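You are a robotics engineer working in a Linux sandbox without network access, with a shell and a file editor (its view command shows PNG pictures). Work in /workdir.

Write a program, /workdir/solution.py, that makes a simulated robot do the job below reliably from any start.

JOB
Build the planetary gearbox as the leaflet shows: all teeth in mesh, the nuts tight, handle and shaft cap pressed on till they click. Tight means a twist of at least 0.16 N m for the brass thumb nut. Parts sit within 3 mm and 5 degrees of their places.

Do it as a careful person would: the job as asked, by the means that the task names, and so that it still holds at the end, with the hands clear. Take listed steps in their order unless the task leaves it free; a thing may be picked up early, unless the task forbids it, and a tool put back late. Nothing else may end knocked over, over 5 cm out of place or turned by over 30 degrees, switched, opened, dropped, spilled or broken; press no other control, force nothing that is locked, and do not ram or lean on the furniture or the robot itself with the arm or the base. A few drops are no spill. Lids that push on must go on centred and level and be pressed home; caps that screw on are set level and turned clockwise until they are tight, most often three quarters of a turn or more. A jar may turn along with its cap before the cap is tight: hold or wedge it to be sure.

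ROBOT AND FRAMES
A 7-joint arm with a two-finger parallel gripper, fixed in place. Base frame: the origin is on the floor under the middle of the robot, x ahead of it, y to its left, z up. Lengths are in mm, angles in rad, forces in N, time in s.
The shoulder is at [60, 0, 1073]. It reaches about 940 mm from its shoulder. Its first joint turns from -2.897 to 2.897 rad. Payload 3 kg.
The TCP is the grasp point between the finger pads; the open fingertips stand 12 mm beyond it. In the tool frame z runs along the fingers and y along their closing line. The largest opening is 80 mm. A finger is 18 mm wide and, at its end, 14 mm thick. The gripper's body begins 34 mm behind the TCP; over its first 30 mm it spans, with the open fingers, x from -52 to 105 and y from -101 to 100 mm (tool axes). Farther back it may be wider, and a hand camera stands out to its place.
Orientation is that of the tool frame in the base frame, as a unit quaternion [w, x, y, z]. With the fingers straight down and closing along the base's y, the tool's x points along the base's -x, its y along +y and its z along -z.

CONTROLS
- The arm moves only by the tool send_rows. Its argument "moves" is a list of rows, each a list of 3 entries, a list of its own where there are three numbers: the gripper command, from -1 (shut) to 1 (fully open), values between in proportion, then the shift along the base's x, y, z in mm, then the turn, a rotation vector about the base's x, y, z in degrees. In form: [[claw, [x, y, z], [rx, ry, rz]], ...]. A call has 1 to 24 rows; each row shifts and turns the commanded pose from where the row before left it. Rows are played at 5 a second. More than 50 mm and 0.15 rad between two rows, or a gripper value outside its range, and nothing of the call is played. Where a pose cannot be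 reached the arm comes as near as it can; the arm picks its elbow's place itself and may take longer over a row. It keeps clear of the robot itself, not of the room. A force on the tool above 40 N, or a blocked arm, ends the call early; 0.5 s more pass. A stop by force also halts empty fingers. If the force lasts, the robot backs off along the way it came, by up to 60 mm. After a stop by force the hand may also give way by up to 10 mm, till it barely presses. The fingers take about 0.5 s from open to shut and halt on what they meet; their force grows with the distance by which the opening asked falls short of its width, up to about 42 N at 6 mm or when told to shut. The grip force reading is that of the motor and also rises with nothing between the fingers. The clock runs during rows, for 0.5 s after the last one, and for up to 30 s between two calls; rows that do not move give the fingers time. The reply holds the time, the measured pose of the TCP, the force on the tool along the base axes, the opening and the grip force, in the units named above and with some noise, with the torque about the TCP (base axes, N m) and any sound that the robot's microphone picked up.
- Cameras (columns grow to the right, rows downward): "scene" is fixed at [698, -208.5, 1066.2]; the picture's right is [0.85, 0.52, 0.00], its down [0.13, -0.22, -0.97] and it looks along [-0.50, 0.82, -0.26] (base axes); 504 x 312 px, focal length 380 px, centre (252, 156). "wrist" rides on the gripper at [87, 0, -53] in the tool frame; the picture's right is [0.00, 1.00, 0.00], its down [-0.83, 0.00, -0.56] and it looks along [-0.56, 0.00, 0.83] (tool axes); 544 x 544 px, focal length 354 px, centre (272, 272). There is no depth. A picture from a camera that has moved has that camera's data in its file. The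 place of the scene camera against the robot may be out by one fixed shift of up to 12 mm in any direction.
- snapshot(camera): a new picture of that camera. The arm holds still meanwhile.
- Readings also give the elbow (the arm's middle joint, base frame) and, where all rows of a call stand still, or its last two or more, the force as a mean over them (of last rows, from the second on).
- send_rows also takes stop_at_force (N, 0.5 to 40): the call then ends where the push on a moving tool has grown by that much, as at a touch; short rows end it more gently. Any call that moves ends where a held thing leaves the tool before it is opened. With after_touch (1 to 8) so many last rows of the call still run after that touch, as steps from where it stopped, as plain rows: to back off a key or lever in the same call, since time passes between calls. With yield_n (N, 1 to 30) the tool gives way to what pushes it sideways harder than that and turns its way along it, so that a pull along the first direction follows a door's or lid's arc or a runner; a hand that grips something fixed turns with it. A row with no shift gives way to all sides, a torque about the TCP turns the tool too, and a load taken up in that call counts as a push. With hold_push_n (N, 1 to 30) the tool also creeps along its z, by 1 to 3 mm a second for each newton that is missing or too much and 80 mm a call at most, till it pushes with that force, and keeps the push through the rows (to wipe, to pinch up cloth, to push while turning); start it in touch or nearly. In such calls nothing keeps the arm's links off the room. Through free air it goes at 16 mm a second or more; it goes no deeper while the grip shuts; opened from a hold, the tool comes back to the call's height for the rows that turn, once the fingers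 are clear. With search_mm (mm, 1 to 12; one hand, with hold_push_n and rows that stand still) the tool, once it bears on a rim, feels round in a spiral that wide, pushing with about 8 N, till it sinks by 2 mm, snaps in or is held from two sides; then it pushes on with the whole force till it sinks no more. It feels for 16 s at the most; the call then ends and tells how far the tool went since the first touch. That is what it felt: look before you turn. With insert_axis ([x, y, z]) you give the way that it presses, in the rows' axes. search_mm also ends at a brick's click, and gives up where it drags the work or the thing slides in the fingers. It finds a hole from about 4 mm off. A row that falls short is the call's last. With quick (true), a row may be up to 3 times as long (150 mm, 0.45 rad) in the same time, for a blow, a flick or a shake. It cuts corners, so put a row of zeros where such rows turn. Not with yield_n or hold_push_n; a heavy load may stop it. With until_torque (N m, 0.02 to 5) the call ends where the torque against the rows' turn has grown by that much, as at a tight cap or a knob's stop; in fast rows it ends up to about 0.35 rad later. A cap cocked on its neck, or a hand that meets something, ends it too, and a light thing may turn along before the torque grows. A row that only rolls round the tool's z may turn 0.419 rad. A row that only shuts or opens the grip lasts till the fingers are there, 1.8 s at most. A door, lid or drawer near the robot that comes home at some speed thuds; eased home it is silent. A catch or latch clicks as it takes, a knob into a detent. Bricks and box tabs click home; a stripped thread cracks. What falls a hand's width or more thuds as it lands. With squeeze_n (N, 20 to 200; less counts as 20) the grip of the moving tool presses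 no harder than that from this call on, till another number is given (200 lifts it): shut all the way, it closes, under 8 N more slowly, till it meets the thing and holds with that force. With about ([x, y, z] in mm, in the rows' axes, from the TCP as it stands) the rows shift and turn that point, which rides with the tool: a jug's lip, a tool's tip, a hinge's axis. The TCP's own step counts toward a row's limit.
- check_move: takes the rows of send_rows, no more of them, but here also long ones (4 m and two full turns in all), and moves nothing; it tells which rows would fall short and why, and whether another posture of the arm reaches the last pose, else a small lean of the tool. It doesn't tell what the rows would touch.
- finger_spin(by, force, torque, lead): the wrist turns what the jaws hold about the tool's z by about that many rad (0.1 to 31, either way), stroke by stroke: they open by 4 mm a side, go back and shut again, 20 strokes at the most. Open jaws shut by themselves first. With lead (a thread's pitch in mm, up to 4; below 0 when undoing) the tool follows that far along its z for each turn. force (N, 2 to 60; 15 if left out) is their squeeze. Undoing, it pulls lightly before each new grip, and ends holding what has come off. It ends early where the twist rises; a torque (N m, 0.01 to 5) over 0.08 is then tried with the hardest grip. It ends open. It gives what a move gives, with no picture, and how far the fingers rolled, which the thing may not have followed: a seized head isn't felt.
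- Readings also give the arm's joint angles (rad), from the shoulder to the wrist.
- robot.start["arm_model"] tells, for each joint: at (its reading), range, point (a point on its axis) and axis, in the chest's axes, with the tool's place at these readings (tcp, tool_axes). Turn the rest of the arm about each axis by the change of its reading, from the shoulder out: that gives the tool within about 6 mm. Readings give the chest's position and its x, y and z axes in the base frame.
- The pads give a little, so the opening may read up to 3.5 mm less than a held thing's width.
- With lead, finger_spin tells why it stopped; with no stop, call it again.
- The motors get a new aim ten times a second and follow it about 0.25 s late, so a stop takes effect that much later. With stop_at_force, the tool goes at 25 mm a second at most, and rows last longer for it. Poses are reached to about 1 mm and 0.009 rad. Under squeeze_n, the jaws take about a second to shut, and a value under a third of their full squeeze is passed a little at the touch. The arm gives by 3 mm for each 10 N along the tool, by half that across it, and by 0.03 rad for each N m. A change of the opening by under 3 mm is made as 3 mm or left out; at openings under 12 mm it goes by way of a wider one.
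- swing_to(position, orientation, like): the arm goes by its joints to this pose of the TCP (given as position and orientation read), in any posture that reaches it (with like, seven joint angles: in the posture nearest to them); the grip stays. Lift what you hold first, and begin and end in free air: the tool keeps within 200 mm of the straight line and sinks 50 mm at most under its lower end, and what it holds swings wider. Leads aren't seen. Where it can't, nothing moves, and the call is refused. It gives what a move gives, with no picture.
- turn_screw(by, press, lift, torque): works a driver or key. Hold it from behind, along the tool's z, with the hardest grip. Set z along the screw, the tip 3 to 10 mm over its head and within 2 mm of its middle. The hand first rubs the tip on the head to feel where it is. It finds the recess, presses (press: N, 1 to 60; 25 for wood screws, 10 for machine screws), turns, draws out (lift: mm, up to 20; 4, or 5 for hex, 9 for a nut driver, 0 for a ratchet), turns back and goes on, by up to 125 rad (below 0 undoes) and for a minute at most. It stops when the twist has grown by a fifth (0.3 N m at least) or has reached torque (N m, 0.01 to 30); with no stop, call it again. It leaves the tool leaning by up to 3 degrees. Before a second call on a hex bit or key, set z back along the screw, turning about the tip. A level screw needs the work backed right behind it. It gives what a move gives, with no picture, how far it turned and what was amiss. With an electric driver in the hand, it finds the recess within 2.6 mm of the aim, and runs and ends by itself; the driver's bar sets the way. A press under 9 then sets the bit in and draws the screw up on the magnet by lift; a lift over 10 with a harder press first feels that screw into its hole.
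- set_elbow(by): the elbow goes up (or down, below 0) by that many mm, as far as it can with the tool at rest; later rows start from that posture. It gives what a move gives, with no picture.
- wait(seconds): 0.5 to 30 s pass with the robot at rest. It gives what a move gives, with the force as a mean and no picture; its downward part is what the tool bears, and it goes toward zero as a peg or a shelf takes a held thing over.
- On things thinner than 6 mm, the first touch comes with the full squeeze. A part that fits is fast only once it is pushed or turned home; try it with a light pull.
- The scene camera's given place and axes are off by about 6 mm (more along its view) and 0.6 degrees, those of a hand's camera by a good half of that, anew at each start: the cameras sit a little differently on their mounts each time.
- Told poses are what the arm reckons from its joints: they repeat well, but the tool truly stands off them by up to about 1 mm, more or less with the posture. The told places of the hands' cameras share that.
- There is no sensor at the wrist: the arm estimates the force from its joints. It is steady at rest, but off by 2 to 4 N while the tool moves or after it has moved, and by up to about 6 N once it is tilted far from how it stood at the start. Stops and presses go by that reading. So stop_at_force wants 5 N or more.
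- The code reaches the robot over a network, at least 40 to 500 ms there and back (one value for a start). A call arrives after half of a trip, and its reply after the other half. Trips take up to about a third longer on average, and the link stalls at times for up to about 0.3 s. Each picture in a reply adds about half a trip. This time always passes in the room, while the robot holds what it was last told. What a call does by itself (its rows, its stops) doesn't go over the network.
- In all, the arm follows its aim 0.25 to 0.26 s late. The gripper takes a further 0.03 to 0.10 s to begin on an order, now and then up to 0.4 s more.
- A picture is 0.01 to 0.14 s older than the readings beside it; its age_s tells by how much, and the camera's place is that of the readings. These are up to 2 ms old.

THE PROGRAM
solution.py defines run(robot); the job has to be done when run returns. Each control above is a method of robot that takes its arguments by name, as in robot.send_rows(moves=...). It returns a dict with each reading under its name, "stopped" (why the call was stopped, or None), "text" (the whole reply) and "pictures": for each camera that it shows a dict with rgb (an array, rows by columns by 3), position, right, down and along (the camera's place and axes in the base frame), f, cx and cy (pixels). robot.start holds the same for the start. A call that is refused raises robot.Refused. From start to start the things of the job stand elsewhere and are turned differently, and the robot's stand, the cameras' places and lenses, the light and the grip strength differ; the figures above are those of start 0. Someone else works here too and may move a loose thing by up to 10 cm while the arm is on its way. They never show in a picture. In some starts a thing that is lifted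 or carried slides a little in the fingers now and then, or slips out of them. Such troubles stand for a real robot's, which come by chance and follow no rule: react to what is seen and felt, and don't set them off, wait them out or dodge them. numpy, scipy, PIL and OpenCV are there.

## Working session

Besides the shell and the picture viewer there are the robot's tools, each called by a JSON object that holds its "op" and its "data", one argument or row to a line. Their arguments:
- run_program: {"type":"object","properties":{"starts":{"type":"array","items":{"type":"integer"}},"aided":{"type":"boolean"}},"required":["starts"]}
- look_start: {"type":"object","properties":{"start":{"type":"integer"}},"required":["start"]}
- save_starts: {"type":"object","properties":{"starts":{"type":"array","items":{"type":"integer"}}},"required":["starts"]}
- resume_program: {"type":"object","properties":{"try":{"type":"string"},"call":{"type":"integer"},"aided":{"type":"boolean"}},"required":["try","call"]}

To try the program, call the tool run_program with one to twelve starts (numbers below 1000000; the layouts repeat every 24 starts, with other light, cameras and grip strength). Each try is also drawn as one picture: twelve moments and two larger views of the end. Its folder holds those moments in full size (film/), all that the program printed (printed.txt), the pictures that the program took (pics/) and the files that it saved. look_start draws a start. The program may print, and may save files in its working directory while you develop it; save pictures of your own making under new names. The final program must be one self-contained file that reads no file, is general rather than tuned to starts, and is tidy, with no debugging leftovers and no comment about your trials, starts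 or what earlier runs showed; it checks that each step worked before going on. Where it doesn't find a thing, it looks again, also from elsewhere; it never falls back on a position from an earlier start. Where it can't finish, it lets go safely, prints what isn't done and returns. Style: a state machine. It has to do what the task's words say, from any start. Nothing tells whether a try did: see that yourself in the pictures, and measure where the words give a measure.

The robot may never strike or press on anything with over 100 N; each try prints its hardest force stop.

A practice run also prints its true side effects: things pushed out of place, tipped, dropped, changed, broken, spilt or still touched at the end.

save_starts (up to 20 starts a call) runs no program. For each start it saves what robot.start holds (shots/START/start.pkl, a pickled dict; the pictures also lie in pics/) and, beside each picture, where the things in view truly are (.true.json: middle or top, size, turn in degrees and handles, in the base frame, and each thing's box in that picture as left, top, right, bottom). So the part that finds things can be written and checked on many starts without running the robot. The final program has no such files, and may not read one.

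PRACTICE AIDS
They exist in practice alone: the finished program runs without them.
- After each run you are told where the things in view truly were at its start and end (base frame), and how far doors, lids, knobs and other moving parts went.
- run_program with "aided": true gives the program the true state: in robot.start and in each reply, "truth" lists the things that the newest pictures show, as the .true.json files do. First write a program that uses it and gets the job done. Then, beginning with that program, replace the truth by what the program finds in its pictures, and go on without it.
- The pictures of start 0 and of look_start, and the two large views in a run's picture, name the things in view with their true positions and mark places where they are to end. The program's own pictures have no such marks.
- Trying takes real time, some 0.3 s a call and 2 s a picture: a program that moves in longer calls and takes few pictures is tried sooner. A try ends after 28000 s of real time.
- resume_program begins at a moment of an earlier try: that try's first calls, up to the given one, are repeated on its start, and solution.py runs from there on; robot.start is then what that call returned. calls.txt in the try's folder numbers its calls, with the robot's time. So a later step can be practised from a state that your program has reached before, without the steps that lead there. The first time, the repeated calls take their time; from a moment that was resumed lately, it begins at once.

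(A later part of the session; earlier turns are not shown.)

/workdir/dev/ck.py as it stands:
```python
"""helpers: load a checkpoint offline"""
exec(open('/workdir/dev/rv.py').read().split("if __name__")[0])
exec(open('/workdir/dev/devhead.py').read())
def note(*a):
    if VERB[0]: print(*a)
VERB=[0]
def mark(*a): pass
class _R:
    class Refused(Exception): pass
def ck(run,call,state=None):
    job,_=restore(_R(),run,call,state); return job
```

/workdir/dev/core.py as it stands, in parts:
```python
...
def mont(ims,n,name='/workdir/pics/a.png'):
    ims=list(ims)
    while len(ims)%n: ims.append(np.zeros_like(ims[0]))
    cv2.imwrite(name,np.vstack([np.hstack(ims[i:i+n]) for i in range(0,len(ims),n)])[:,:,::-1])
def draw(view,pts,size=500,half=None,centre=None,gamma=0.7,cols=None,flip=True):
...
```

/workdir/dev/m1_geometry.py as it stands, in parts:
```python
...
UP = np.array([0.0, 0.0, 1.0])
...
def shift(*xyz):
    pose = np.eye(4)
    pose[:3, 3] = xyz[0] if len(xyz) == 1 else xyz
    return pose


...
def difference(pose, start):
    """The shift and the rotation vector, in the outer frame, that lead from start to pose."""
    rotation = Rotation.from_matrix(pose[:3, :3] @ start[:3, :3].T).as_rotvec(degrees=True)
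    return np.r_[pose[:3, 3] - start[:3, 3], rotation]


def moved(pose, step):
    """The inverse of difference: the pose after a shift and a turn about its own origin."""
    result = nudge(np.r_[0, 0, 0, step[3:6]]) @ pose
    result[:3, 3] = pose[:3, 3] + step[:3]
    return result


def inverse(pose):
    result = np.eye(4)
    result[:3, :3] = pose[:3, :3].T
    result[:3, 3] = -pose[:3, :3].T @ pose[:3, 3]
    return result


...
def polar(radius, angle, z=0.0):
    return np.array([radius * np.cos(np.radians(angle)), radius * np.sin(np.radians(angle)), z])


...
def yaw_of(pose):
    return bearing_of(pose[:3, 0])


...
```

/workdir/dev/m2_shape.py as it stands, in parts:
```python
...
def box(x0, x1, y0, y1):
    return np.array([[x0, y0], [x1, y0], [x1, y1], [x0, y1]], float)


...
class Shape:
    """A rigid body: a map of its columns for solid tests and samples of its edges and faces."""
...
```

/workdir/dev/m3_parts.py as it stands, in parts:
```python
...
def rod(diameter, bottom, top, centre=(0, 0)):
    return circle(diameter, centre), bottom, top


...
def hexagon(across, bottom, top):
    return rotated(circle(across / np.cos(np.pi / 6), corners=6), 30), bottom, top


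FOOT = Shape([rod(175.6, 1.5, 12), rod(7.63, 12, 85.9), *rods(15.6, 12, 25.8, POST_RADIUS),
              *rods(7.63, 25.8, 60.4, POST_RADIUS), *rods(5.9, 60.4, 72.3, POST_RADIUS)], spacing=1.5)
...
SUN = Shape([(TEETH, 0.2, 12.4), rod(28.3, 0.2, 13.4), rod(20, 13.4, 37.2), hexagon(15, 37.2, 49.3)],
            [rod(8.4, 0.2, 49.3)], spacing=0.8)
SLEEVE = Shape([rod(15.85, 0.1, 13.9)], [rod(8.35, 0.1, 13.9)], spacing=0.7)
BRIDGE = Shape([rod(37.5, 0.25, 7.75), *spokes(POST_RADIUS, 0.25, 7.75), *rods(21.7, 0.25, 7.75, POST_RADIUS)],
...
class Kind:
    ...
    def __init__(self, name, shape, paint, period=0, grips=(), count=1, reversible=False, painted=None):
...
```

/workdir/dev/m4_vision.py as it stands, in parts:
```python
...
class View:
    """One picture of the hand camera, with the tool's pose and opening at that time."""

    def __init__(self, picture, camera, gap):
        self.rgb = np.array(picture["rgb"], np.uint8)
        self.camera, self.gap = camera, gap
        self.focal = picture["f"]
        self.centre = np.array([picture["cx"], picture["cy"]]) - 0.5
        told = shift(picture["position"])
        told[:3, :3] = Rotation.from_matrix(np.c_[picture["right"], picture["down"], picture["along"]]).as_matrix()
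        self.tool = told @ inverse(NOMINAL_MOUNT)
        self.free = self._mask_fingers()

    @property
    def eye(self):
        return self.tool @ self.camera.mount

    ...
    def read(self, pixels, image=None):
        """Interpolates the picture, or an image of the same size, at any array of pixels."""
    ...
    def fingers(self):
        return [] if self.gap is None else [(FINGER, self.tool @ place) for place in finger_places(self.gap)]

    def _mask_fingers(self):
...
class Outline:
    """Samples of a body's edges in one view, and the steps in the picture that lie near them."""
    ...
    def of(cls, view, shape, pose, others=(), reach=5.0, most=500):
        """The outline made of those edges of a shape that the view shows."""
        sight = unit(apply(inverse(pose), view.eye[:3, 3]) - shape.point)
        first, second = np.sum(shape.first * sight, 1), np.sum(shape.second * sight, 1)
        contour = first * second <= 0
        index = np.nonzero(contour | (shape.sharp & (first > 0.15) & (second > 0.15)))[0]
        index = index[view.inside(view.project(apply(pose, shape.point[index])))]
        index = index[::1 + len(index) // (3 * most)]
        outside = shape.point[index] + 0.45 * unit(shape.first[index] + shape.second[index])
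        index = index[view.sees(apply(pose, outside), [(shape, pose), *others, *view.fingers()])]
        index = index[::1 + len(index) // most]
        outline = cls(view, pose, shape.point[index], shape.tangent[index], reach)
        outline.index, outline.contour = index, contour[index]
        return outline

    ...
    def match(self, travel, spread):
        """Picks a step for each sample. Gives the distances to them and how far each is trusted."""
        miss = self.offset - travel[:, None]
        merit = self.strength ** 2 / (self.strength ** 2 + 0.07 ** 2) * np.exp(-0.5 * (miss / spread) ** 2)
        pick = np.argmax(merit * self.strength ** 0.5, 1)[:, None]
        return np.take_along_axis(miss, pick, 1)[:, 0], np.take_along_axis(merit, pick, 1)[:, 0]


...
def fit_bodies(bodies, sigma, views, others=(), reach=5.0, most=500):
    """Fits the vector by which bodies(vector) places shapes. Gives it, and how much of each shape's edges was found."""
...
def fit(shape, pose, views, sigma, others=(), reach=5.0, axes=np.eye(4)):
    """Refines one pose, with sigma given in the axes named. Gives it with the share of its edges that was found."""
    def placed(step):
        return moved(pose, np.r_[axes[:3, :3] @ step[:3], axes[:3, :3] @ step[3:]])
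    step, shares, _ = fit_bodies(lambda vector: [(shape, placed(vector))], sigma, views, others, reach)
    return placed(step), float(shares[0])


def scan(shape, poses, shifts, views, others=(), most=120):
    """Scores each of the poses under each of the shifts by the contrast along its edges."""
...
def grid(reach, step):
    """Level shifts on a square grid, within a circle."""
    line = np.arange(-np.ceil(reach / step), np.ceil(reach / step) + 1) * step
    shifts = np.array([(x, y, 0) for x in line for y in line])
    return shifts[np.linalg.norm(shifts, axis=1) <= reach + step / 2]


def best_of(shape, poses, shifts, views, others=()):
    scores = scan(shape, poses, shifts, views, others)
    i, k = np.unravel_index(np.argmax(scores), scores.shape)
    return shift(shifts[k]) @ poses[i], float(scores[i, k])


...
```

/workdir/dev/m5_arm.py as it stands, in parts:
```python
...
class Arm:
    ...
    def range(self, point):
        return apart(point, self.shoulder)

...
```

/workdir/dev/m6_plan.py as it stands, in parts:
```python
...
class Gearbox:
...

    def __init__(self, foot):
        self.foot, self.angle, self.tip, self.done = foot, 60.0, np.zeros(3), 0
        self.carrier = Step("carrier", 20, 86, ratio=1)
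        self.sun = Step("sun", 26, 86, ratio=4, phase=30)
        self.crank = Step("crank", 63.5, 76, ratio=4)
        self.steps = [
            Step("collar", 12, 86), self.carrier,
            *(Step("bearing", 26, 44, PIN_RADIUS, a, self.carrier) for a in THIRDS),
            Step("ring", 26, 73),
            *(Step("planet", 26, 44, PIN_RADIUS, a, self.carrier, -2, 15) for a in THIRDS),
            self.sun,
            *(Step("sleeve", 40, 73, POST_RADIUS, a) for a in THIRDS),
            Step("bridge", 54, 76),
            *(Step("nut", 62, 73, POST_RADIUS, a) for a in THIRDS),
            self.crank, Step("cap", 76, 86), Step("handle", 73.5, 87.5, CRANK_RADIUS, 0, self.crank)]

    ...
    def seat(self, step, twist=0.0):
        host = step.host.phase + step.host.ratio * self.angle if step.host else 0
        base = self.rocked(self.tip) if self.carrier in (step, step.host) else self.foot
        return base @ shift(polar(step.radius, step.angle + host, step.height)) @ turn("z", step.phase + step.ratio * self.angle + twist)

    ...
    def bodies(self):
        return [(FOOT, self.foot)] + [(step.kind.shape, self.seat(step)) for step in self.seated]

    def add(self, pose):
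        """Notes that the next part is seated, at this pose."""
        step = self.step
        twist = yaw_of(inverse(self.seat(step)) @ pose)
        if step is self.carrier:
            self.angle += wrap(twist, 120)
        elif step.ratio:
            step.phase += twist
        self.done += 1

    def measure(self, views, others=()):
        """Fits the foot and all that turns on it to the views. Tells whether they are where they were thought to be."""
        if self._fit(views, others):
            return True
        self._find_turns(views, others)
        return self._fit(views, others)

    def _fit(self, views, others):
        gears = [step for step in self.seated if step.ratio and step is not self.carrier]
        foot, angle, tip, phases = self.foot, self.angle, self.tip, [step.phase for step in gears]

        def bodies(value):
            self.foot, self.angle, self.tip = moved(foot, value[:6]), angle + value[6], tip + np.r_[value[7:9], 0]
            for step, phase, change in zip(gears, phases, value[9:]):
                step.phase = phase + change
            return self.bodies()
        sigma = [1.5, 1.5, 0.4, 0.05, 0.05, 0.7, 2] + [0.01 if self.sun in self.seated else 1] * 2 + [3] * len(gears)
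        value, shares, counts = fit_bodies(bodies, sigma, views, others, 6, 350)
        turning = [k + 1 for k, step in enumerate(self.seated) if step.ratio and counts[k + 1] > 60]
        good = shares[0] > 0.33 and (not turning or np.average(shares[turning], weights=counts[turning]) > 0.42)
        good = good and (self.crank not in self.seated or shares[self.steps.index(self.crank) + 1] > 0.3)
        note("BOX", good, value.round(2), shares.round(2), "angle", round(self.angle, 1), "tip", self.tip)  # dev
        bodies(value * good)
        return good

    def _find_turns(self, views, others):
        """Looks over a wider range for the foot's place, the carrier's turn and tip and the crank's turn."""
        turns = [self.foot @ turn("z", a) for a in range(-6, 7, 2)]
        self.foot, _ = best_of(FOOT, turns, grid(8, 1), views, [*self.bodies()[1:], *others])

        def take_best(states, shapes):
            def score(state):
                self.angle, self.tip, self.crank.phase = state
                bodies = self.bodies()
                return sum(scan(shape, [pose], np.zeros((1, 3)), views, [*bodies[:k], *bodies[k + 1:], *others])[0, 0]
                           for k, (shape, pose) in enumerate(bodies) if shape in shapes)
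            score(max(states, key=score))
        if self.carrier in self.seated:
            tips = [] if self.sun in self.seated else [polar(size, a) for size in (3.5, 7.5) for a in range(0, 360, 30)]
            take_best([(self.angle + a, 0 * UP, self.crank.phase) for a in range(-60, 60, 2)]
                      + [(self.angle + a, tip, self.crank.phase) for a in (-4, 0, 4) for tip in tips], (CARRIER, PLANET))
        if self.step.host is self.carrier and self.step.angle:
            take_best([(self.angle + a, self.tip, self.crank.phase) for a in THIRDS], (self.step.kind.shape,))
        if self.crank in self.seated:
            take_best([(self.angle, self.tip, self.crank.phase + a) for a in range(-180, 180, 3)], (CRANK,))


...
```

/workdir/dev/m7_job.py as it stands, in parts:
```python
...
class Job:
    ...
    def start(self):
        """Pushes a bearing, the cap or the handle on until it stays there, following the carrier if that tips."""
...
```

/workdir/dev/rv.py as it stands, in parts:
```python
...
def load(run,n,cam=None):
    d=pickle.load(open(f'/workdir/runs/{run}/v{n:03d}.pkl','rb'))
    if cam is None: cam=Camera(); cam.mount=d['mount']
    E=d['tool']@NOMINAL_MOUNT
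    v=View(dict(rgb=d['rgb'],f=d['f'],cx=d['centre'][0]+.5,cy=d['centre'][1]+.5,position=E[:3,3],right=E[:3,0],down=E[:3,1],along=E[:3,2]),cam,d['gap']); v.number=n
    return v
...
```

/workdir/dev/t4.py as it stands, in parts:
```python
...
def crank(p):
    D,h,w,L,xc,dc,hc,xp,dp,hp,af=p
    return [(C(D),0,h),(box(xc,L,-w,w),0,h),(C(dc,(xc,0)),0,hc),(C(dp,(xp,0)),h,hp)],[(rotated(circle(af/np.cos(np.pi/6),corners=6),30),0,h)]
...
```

View /workdir/pics/a.png

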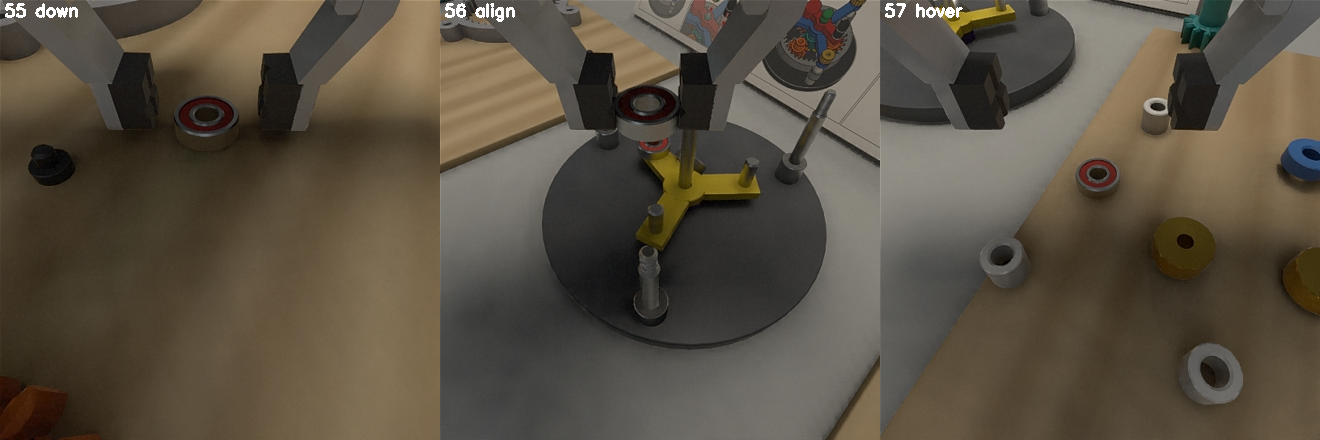

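```bash
cd /workdir; python dev/lg.py 021_start5 427 470 -v | cut -c1-200 | grep -v "^ seen" | head -90; python dev/lg.py 021_start5 387 427 -v | grep -A3 "== lower\|HELD\|DOWN" | cut -c1-160
```

```text
===== choose nut 977.7 call 427
PLAN nut ((2.7), array([546.24, 36.3 , 763.62, 34.1 , 0.09, -0.01]))
===== approach nut 977.7 call 427
{} t983.0 p[500.1, 324.1, 811.7] F[0.0, 1.5, -1.1] gap58.0 q7 -0.40 
VIEW 102
RESIGHT [ 0.1 0.02 -0.24 -0.17 0.03 0. ] 0.75 [0.7]
{} t984.8 p[499.4, 323.7, 795.2] F[0.5, 0.4, -1.3] gap37.1 q7 -0.38 
{'stop_at_force': 8} t986.9 p[500.8, 324.0, 768.7] F[1.0, 2.1, -0.8] gap37.1 q7 -0.36 
VIEW 103
DOWN [-0.11 -0.22 0.08 -0.46 0.15 0. ] 0.72
{'stop_at_force': 8} t988.6 p[500.1, 323.6, 763.8] F[1.2, 2.3, -0.1] gap37.1 q7 -0.36 
===== take nut 988.6 call 433
{} t989.7 p[500.1, 323.6, 763.8] F[1.2, 2.3, -0.1] gap23.1 q7 -0.36 
{} t991.2 p[499.8, 323.0, 777.6] F[1.2, 1.2, -5.8] gap23.1 q7 -0.38 
===== carry nut 991.2 call 435
{} t994.5 p[355.7, 503.3, 849.9] F[0.8, -1.5, -3.2] gap23.1 q7 -0.93 
===== align nut 994.5 call 436
VIEW 104
BOX True [-0.27 0.06 0.57 0.09 -0.07 0.21 -0.22 -0. -0. 1.59 -0.94 0.34 0.78] [0.66 0. 0.26 0. 0. 0. 0.6 0.76 0.47 0.58 0.38 0. 0.42 0.4 0.69 0. 0.8 ] angle 182.9 tip [0.47 0.12 0. ]
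HELD [ 0.02 -0.07 0.18 0.13 -0.04 0. ] 0.67
OFFSET [-0.12 1.49 31.85 0.03 -0. -0. ] drop 0.0
{} t996.5 p[355.5, 502.2, 833.5] F[-0.2, -0.2, -2.1] gap23.1 q7 -0.91 
{} t997.4 p[355.4, 501.6, 831.9] F[0.4, -0.1, -1.6] gap23.1 q7 -0.91 
{} t998.3 p[355.4, 502.0, 830.8] F[0.7, 0.3, -1.7] gap23.1 q7 -0.91 
===== lower nut 998.3 call 440
{'stop_at_force': 8} t1000.2 p[356.0, 502.1, 828.1] F[0.9, 0.9, -1.5] gap23.1 q7 -0.91 stopped in row 6: the force on the tool changed by as much as was asked; the commanded pose now lies on the row's
===== back_off nut 1000.2 call 441
SETBACK it does not go onto its seat
{} t1001.3 p[356.2, 501.4, 836.7] F[1.1, 2.1, -2.9] gap23.1 q7 -0.92 
===== align nut 1001.3 call 442
VIEW 105
BOX True [ 0.29 0.2 -0.08 0.09 -0.01 -0.02 0.11 -0. -0. 0.88 -0.29 2.29 -0.67] [0.62 0. 0.17 0. 0. 0. 0.58 0.66 0.44 0.54 0.36 0. 0.36 0.47 0.66 0. 0.7 ] angle 183.1 tip [0.47 0.12 0. ]
HELD [-0.39 -0.08 0.02 0.07 0.44 -0. ] 0.65
OFFSET [-0.17 -0.08 18.82 -0.36 -0.33 0. ] drop 0.0
{} t1003.2 p[356.2, 501.8, 833.9] F[1.8, 2.7, -1.4] gap23.1 q7 -0.92 
===== lower nut 1003.2 call 444
{'stop_at_force': 8} t1005.4 p[356.3, 501.6, 827.7] F[1.3, 1.4, 0.2] gap23.1 q7 -0.92 stopped in row 7: the force on the tool changed by as much as was asked; the commanded pose now lies on the row's 
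===== back_off nut 1005.4 call 445
SETBACK it does not go onto its seat
{} t1006.5 p[356.1, 502.0, 836.7] F[1.4, 1.3, -3.9] gap23.1 q7 -0.92 
===== align nut 1006.5 call 446
VIEW 106
BOX True [ 0.05 0.05 0.03 0.03 -0.01 -0.05 -0.1 -0. -0. -0.41 0.64 -0.82 0.66] [0.63 0. 0.21 0. 0. 0. 0.58 0.72 0.45 0.53 0.35 0. 0.33 0.49 0.68 0. 0.66] angle 183.0 tip [0.47 0.12 0. ]
HELD [-0.04 0.02 -0.02 -0.18 -0.34 -0. ] 0.59
OFFSET [-0.19 0.45 18.85 0.12 0.26 0. ] drop 0.0
{} t1008.6 p[356.7, 501.3, 833.5] F[1.2, 1.5, -1.8] gap23.1 q7 -0.92 
{} t1009.5 p[356.4, 502.3, 831.8] F[2.1, 0.2, -1.8] gap23.1 q7 -0.92 
{} t1010.4 p[355.9, 500.7, 830.4] F[1.9, 1.1, -1.7] gap23.1 q7 -0.91 
===== lower nut 1010.4 call 450
{'stop_at_force': 6} t1011.9 p[356.1, 501.7, 826.2] F[0.5, 0.2, -0.6] gap23.1 q7 -0.90 
===== screw nut 1011.9 call 451
finger_spin {'by': 25, 'force': 15, 'torque': 0.25, 'lead': 1.0} t1074.3 p[355.7, 501.4, 823.0] F[0.9, 0.9, -1.3] T[-0.11, -0.08, 0.03] gap36.8 q7 2.07 mean force: [0.8, 0.8, -1.34] | fingers rolled: 
finger_spin {'by': 25, 'force': 15, 'torque': 0.25, 'lead': 1.0} t1141.5 p[354.8, 502.0, 820.7] F[0.6, -0.9, -0.7] T[0.23, -0.07, 0.19] gap35.8 q7 2.08 mean force: [0.54, -0.77, -0.68] | fingers rolle
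finger_spin {'by': 25, 'force': 15, 'torque': 0.25, 'lead': 1.0} t1208.9 p[355.6, 499.9, 821.5] F[0.4, 1.0, 0.2] T[-0.08, -0.01, -0.05] gap35.6 q7 -1.10 mean force: [-0.1, 0.96, -0.19] | fingers rolle
finger_spin {'by': 25, 'force': 15, 'torque': 0.25, 'lead': 1.0} t1275.7 p[355.3, 499.9, 821.8] F[-0.3, 0.5, -1.5] T[-0.14, -0.23, 0.09] gap35.5 q7 -0.28 mean force: [-0.49, 0.54, -1.59] | fingers rol
===== retreat nut 1275.7 call 455
{} t1277.2 p[355.1, 500.0, 856.8] F[0.2, 0.6, -1.8] gap35.5 q7 -0.29 
{} t1278.5 p[355.4, 499.9, 857.0] F[0.1, 0.6, -1.7] gap80.0 q7 -0.29 
===== check nut 1278.5 call 457
VIEW 107
BOX True [-0.35 -1.27 -0.09 -0.01 -0.01 0.42 0.34 0. -0. -0.89 -1.3 -0.58 -4.67] [0.75 0. 0.24 0. 0. 0. 0.63 0.73 0.58 0.66 0.53 0. 0.5 0.35 0.82 0.6 0.79] angle 183.3 tip [0.47 0.12 0. ]
ON SEAT [-0.45 0.1 0.16 1.78 0.17 0. ] 0.73
===== choose crank 1278.5 call 458
PLAN crank ((2.1), array([546.33, 27.46, 761.65, -72.44, 0.09, 0.36]))
===== approach crank 1278.5 call 458
{} t1284.5 p[544.5, 251.9, 809.4] F[0.4, 1.3, -2.5] gap61.0 q7 1.04 
VIEW 108
RESIGHT [-0.54 0.36 0.44 0.12 -0.17 -0.03] 0.79 [0.69]
{} t1285.8 p[545.2, 252.5, 794.4] F[-0.1, 0.1, -1.7] gap40.0 q7 1.01 
{'stop_at_force': 8} t1287.9 p[544.1, 252.5, 767.1] F[0.3, 0.7, -1.1] gap40.0 q7 0.99 
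VIEW 109
DOWN [-0.26 0.26 -0.05 -0.46 -0.32 -0.11] 0.67
{'stop_at_force': 8} t1289.6 p[544.1, 251.9, 761.6] F[-0.1, 1.1, -1.7] gap40.0 q7 1.00 
===== take crank 1289.6 call 464
{} t1290.7 p[544.0, 251.8, 761.5] F[-0.1, 1.0, -1.7] gap26.9 q7 1.00 
{} t1292.2 p[544.0, 251.6, 775.0] F[0.9, 0.6, -3.6] gap26.9 q7 1.01 
===== carry crank 1292.2 call 466
{} t1296.1 p[399.2, 561.3, 847.0] F[0.4, 0.9, -2.2] gap26.9 q7 0.44 
===== align crank 1296.1 call 467
VIEW 110
BOX False [-0.4 0.31 0.1 -0.06 -0.05 -0.1 -0.09 0. 0. -1.53 3.25 -4.04 -0.47] [0.75 0. 0.24 0. 0. 0. 0.53 0.41 0.45 0.6 0.2 0.37 0.33 0. 0.63 0.64 0.71 0.66] angle 183.2 tip [0.47 0.12 0. ]
BOX False [-0.39 -0.68 0.12 -0.07 -0.06 1.88 -0.23 0. 0. -2.12 1.47 -4.17 -4.63] [0.74 0. 0.27 0. 0. 0. 0.52 0.33 0.45 0.61 0.26 0.39 0.33 0. 0.64 0.65 0.7 0.65] angle 183.1 tip [0. 0. 0.]
SETBACK the gearbox cannot be made out
{} t1301.8 p[378.8, 528.1, 939.9] F[0.2, 1.1, -2.3] gap26.9 q7 0.59 
VIEW 111
{} t1305.0 p[378.7, 527.8, 939.6] F[-1.2, 0.9, -2.0] gap26.9 q7 -0.56 
VIEW 112
BOX False [-0.12 -0.93 -0.27 -0.08 0.05 1.9 -0.34 0. 0. -2.74 1.87 -0.9 -2.62] [0.68 0. 0.24 0. 0. 0. 0.42 0.29 0.3 0.43 0.24 0.1 0.02 0. 0.33 0.51 0.51 0.65] angle 183.0 tip [0. 0. 0.]
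BOX False [-0.12 0.05 -0.21 -0.07 0.05 -0.08 -0.3 0. 0. -3.11 1.87 -1.86 -0.73] [0.68 0. 0.22 0. 0. 0. 0.42 0.29 0.3 0.42 0.23 0.1 0.02 0. 0.33 0.5 0.51 0.64] angle 183.0 tip [0. 0. 0.]
BOX False [-0.13 0.07 -0.04 -0.08 0.05 -0.1 -0.34 0. 0. -3.76 1.71 -1.83 -0.64] [0.68 0. 0.24 0. 0. 0. 0.42 0.3 0.3 0.44 0.23 0.1 0.02 0. 0.33 0.51 0.51 0.64] angle 183.0 tip [0. 0. 0.]
DOWN [ 0.18 -0.21 -0.26 -0.28 -0.03 0. ] 0.66
{'stop_at_force': 8} t625.0 p[474.7, 264.9, 763.6] F[1.0, 0.5, -1.8] gap37.1 q7 -0.20 
===== take nut 625.0 call 393
{} t626.0 p[474.8, 264.8, 763.6] F[1.1, 0.4, -1.2] gap23.1 q7 -0.20 
--
HELD [0.37 0.14 0.05 0.17 0.03 0. ] 0.65
OFFSET [-0.72 -1.71 31.07 0.25 0.16 -0. ] drop 0.0
{} t633.7 p[472.5, 554.9, 833.0] F[0.7, 1.1, 0.2] gap23.1 q7 -1.25 
{} t634.6 p[472.7, 553.5, 831.6] F[0.4, 2.2, -0.4] gap23.1 q7 -1.25 
--
===== lower nut 635.5 call 400
{'stop_at_force': 8} t637.5 p[472.1, 554.6, 823.3] F[-0.8, 0.9, 0.2] gap23.1 q7 -1.25 stopped in row 6: the force on the tool changed by as much as was asked; t
===== screw nut 637.5 call 401
finger_spin {'by': 25, 'force': 15, 'torque': 0.25, 'lead': 1.0} t697.9 p[472.2, 554.6, 819.9] F[-0.7, 0.9, -0.8] T[-0.07, -0.29, 0.2] gap36.3 q7 2.05 mean forc
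--
DOWN [-0.48 -0.49 0.31 -0.26 0.25 0. ] 0.62
{'stop_at_force': 8} t800.1 p[531.6, 203.1, 764.4] F[-0.6, -2.0, 1.7] gap36.7 q7 -0.10 
===== take nut 800.1 call 413
{} t801.2 p[531.6, 203.0, 764.3] F[-0.4, -1.8, 1.9] gap23.1 q7 -0.11 
--
HELD [0.02 0.08 0.39 0.07 0.25 0. ] 0.77
OFFSET [ 0.17 -0.71 31.28 -0.03 -0.19 0. ] drop 0.0
{} t810.5 p[370.1, 629.5, 833.7] F[0.5, 1.3, 0.1] gap22.8 q7 -1.15 
{} t811.4 p[369.3, 628.3, 831.7] F[0.6, 1.8, 0.0] gap22.8 q7 -1.13 
--
===== lower nut 812.2 call 420
{'stop_at_force': 8} t814.2 p[369.4, 628.6, 824.4] F[-0.1, 1.2, 0.6] gap22.8 q7 -1.13 stopped in row 6: the force on the tool changed by as much as was asked; t
===== screw nut 814.2 call 421
finger_spin {'by': 25, 'force': 15, 'torque': 0.25, 'lead': 1.0} t873.4 p[368.8, 628.9, 820.4] F[-1.4, 1.4, 0.9] T[-0.11, -0.28, 0.14] gap35.8 q7 2.04 mean forc
```

```bash
cd /workdir; cat > dev/t18.py <<'E'
exec(open('/workdir/dev/ck.py').read())
HEX=Shape([hexagon(15,37.2,49.3)],[rod(8.4,37.2,49.3)],spacing=0.6)
job=ck('021_start5',458,'choose'); box=job.box
others=[b for b in box.bodies() if b[0] is not SUN]
print('sun yaw', yaw_of(box.seat(box.sun)), box.angle, box.sun.phase)
ims=[]
for n in (77,94,99,100,106,107):
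    v=load('021_start5',n,job.arm.camera)
    f,s0=fit(FOOT,box.foot,[v],[2,2,.2,.05,.05,1],box.bodies()[1:])
    c=f@inverse(box.foot)
    oth=[(S,c@p) for S,p in (others if n>90 else others[:1])]
    turns=[c@box.seat(box.sun,a) for a in range(-30,30,3)]
    sc=scan(HEX,turns,np.zeros((1,3)),[v],oth)[:,0]
    p,s=fit(HEX,turns[np.argmax(sc)],[v],[.3,.3,.3,.1,.1,3],oth,3)
    print(n,round(s0,2),round(s,2),difference(p,c@box.seat(box.sun)),sc.round(2))
    o=Outline.of(v,HEX,p,oth,3); m,t=o.match(0*o.start[:,0],.8)
    if len(o.start): ims.append(draw(v,o.start,440,half=55,cols=[(0,255,0) if a>.25 else (255,0,255) for a in t]))
mont(ims,3)
E
python dev/t18.py
```

```text
sun yaw -147.37141270653882 183.29608889364846 204.48996228743238
77 0.9 0.56 [ 0.26  0.18  0.26 -0.    0.02  3.28] [0.31 0.28 0.3  0.32 0.32 0.34 0.35 0.4  0.43 0.47 0.5  0.5  0.46 0.4  0.43 0.39 0.34 0.36 0.32 0.29]
94 0.0 0.0 [  0.     0.     0.    -0.07   0.02 -30.  ] [0. 0. 0. 0. 0. 0. 0. 0. 0. 0. 0. 0. 0. 0. 0. 0. 0. 0. 0. 0.]
99 0.0 0.0 [  0.     0.     0.    -0.07   0.02 -30.  ] [0. 0. 0. 0. 0. 0. 0. 0. 0. 0. 0. 0. 0. 0. 0. 0. 0. 0. 0. 0.]
100 0.87 0.75 [-0.01 -0.04  0.08  0.01  0.05  2.74] [0.19 0.17 0.18 0.22 0.21 0.23 0.39 0.38 0.44 0.56 0.68 0.73 0.68 0.56 0.43 0.3  0.24 0.22 0.2  0.2 ]
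106 0.61 0.74 [ 0.19  0.04 -0.15  0.02  0.02  2.93] [0.41 0.4  0.37 0.42 0.49 0.53 0.5  0.54 0.57 0.58 0.63 0.73 0.71 0.67 0.6  0.56 0.44 0.5  0.46 0.42]
107 0.79 0.78 [0.25 0.1  0.18 0.03 0.02 4.87] [0.37 0.44 0.38 0.46 0.39 0.39 0.42 0.54 0.59 0.64 0.69 0.7  0.72 0.7  0.68 0.63 0.45 0.41 0.39 0.42]
```

View /workdir/pics/a.png

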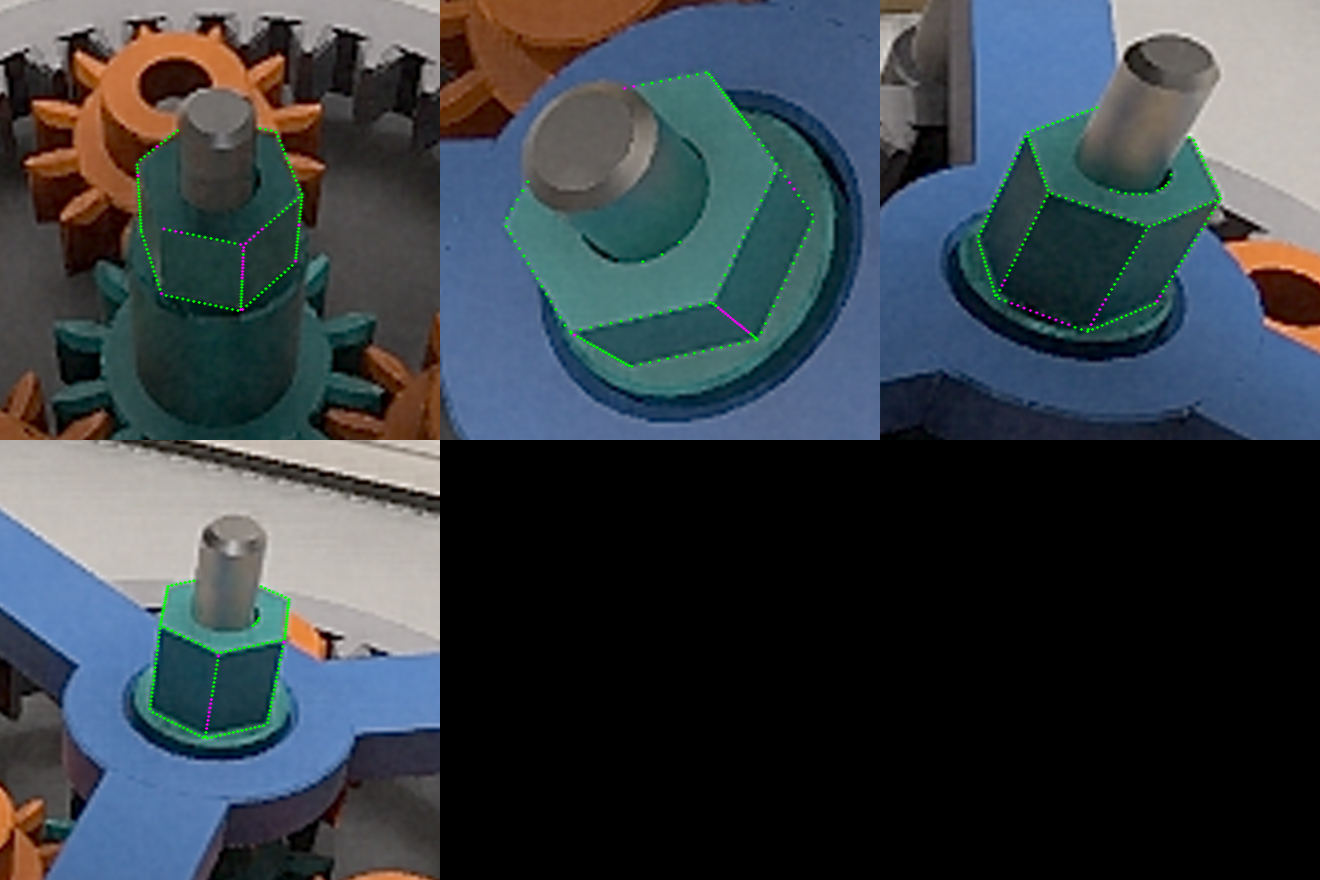

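```bash
cd /workdir; cp -r dev dev_bak021; python - <<'E'
import re
def sub(path, old, new, count=1):
    s=open(path).read()
    assert s.count(old)>=1, (path, old)
    assert count!=1 or s.count(old)==1, (path, old, s.count(old))
    open(path,'w').write(s.replace(old,new))
V='dev/m4_vision.py'; P='dev/m6_plan.py'; J='dev/m7_job.py'; K='dev/m3_parts.py'
sub(V,'''        self.free = self._mask_fingers()
''','''        self.free, self.load = self._mask_fingers(), []
''')
sub(V,'''"""One picture of the hand camera, with the tool's pose and opening at that time."""''','''"""One picture of the hand camera, with the tool's pose, opening and load at that time."""''')
sub(V,'''[(shape, pose), *others, *view.fingers()])]''','''[(shape, pose), *others, *view.fingers(), *view.load])]''')
sub(K,'''SLEEVE = Shape(''','''HEXAGON = Shape([hexagon(15, 37.2, 49.3)], [rod(8.4, 37.2, 49.3)], spacing=0.6)
SLEEVE = Shape(''')
s=open(P).read()
a=s.index('    def measure(self, views'); b=s.index('    def _find_turns')
s=s[:a]+'''    def measure(self, views, others=()):
        """Fits the foot and what turns on it to the views. Tells whether they were found."""
        if self._fit(views, others):
            return True
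        before = self.foot, self.angle, self.tip, self.crank.phase
        self._find_turns(views, others)
        if self._fit(views, others):
            return True
        self.foot, self.angle, self.tip, self.crank.phase = before
        return False

    def measure_hexagon(self, views):
        """Finds the turn of the sun from its hexagon alone. Tells whether it shows clearly."""
        others = [body for body in self.bodies() if body[0] is not SUN]
        pose, _ = best_of(HEXAGON, [self.seat(self.sun, a) for a in range(-30, 30, 3)], grid(0.5, 0.5), views, others)
        pose, share = fit(HEXAGON, pose, views, [0.3, 0.3, 0.3, 0.1, 0.1, 3], others, 3)
        note("HEXAGON", difference(pose, self.seat(self.sun)), share); mark(views[-1], "hex", others + [(HEXAGON, pose)])  # dev
        if share > 0.4:
            self.sun.phase += yaw_of(inverse(self.seat(self.sun)) @ pose)
        return share > 0.4

    def _fit(self, views, others):
        """Once the sun is in, the gears matter no more and only count as things that hide others."""
        closed = self.sun in self.seated
        shown = [step for step in self.seated if not closed or not (step.ratio or step.host) or step is self.crank]
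        gears = [step for step in shown if step.ratio and step is not self.carrier]
        others = [*others, *((step.kind.shape, self.seat(step)) for step in self.seated if step not in shown)]
        foot, angle, tip, phases = shift(0, 0, self.table - self.foot[2, 3]) @ self.foot, self.angle, self.tip, [step.phase for step in gears]

        def bodies(value):
            self.foot, self.angle, self.tip = moved(foot, value[:6]), angle + value[6], tip + np.r_[value[7:9], 0]
            for step, phase, change in zip(gears, phases, value[9:]):
                step.phase = phase + change
            return [(FOOT, self.foot)] + [(step.kind.shape, self.seat(step)) for step in shown]
        sigma = [1.5, 1.5, 0.15, 0.02, 0.02, 0.7] + ([0.001] * 3 if closed else [2, 1, 1]) + [3] * len(gears)
        value, shares, counts = fit_bodies(bodies, sigma, views, others, 6, 350)
        turning = [k + 1 for k, step in enumerate(shown) if step.ratio and counts[k + 1] > 60]
        good = shares[0] > 0.33 and (not turning or np.average(shares[turning], weights=counts[turning]) > (0.33 if closed else 0.42))
        note("BOX", good, value.round(2), shares.round(2), "angle", round(self.angle, 1), "tip", self.tip)  # dev
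        bodies(value * good)
        return good

'''+s[b:]
s=s.replace('''        if self.carrier in self.seated:
            tips = [] if self.sun in self.seated else [polar(size, a) for size in (3.5, 7.5) for a in range(0, 360, 30)]
''','''        if self.carrier in self.seated and self.sun not in self.seated:
            tips = [polar(size, a) for size in (3.5, 7.5) for a in range(0, 360, 30)]
''')
s=s.replace('''    def __init__(self, foot):
        self.foot, self.angle, self.tip, self.done = foot, 60.0, np.zeros(3), 0
''','''    def __init__(self, foot=np.eye(4)):
        self.foot, self.table = foot, foot[2, 3]
        self.angle, self.tip, self.done = 60.0, np.zeros(3), 0
''')
s=s.replace('''        elif step.ratio:
            step.phase += twist
        self.done += 1
''','''        elif step.ratio:
            step.phase += twist
        if step is self.sun:
            self.tip = 0 * UP
        self.done += 1
''')
open(P,'w').write(s)
E
grep -n "Gearbox(None)\|self.box.foot = calibrate" dev/m7_job.py
```

```text
88:        self.box.foot = calibrate(arm.camera, close, self.box.foot)
92:        self.box.foot = calibrate(arm.camera, close + [v for v in views if v.shows(centre)], self.box.foot)
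470:        left = self.box.steps[self.box.done:] if self.box else Gearbox(None).steps
```

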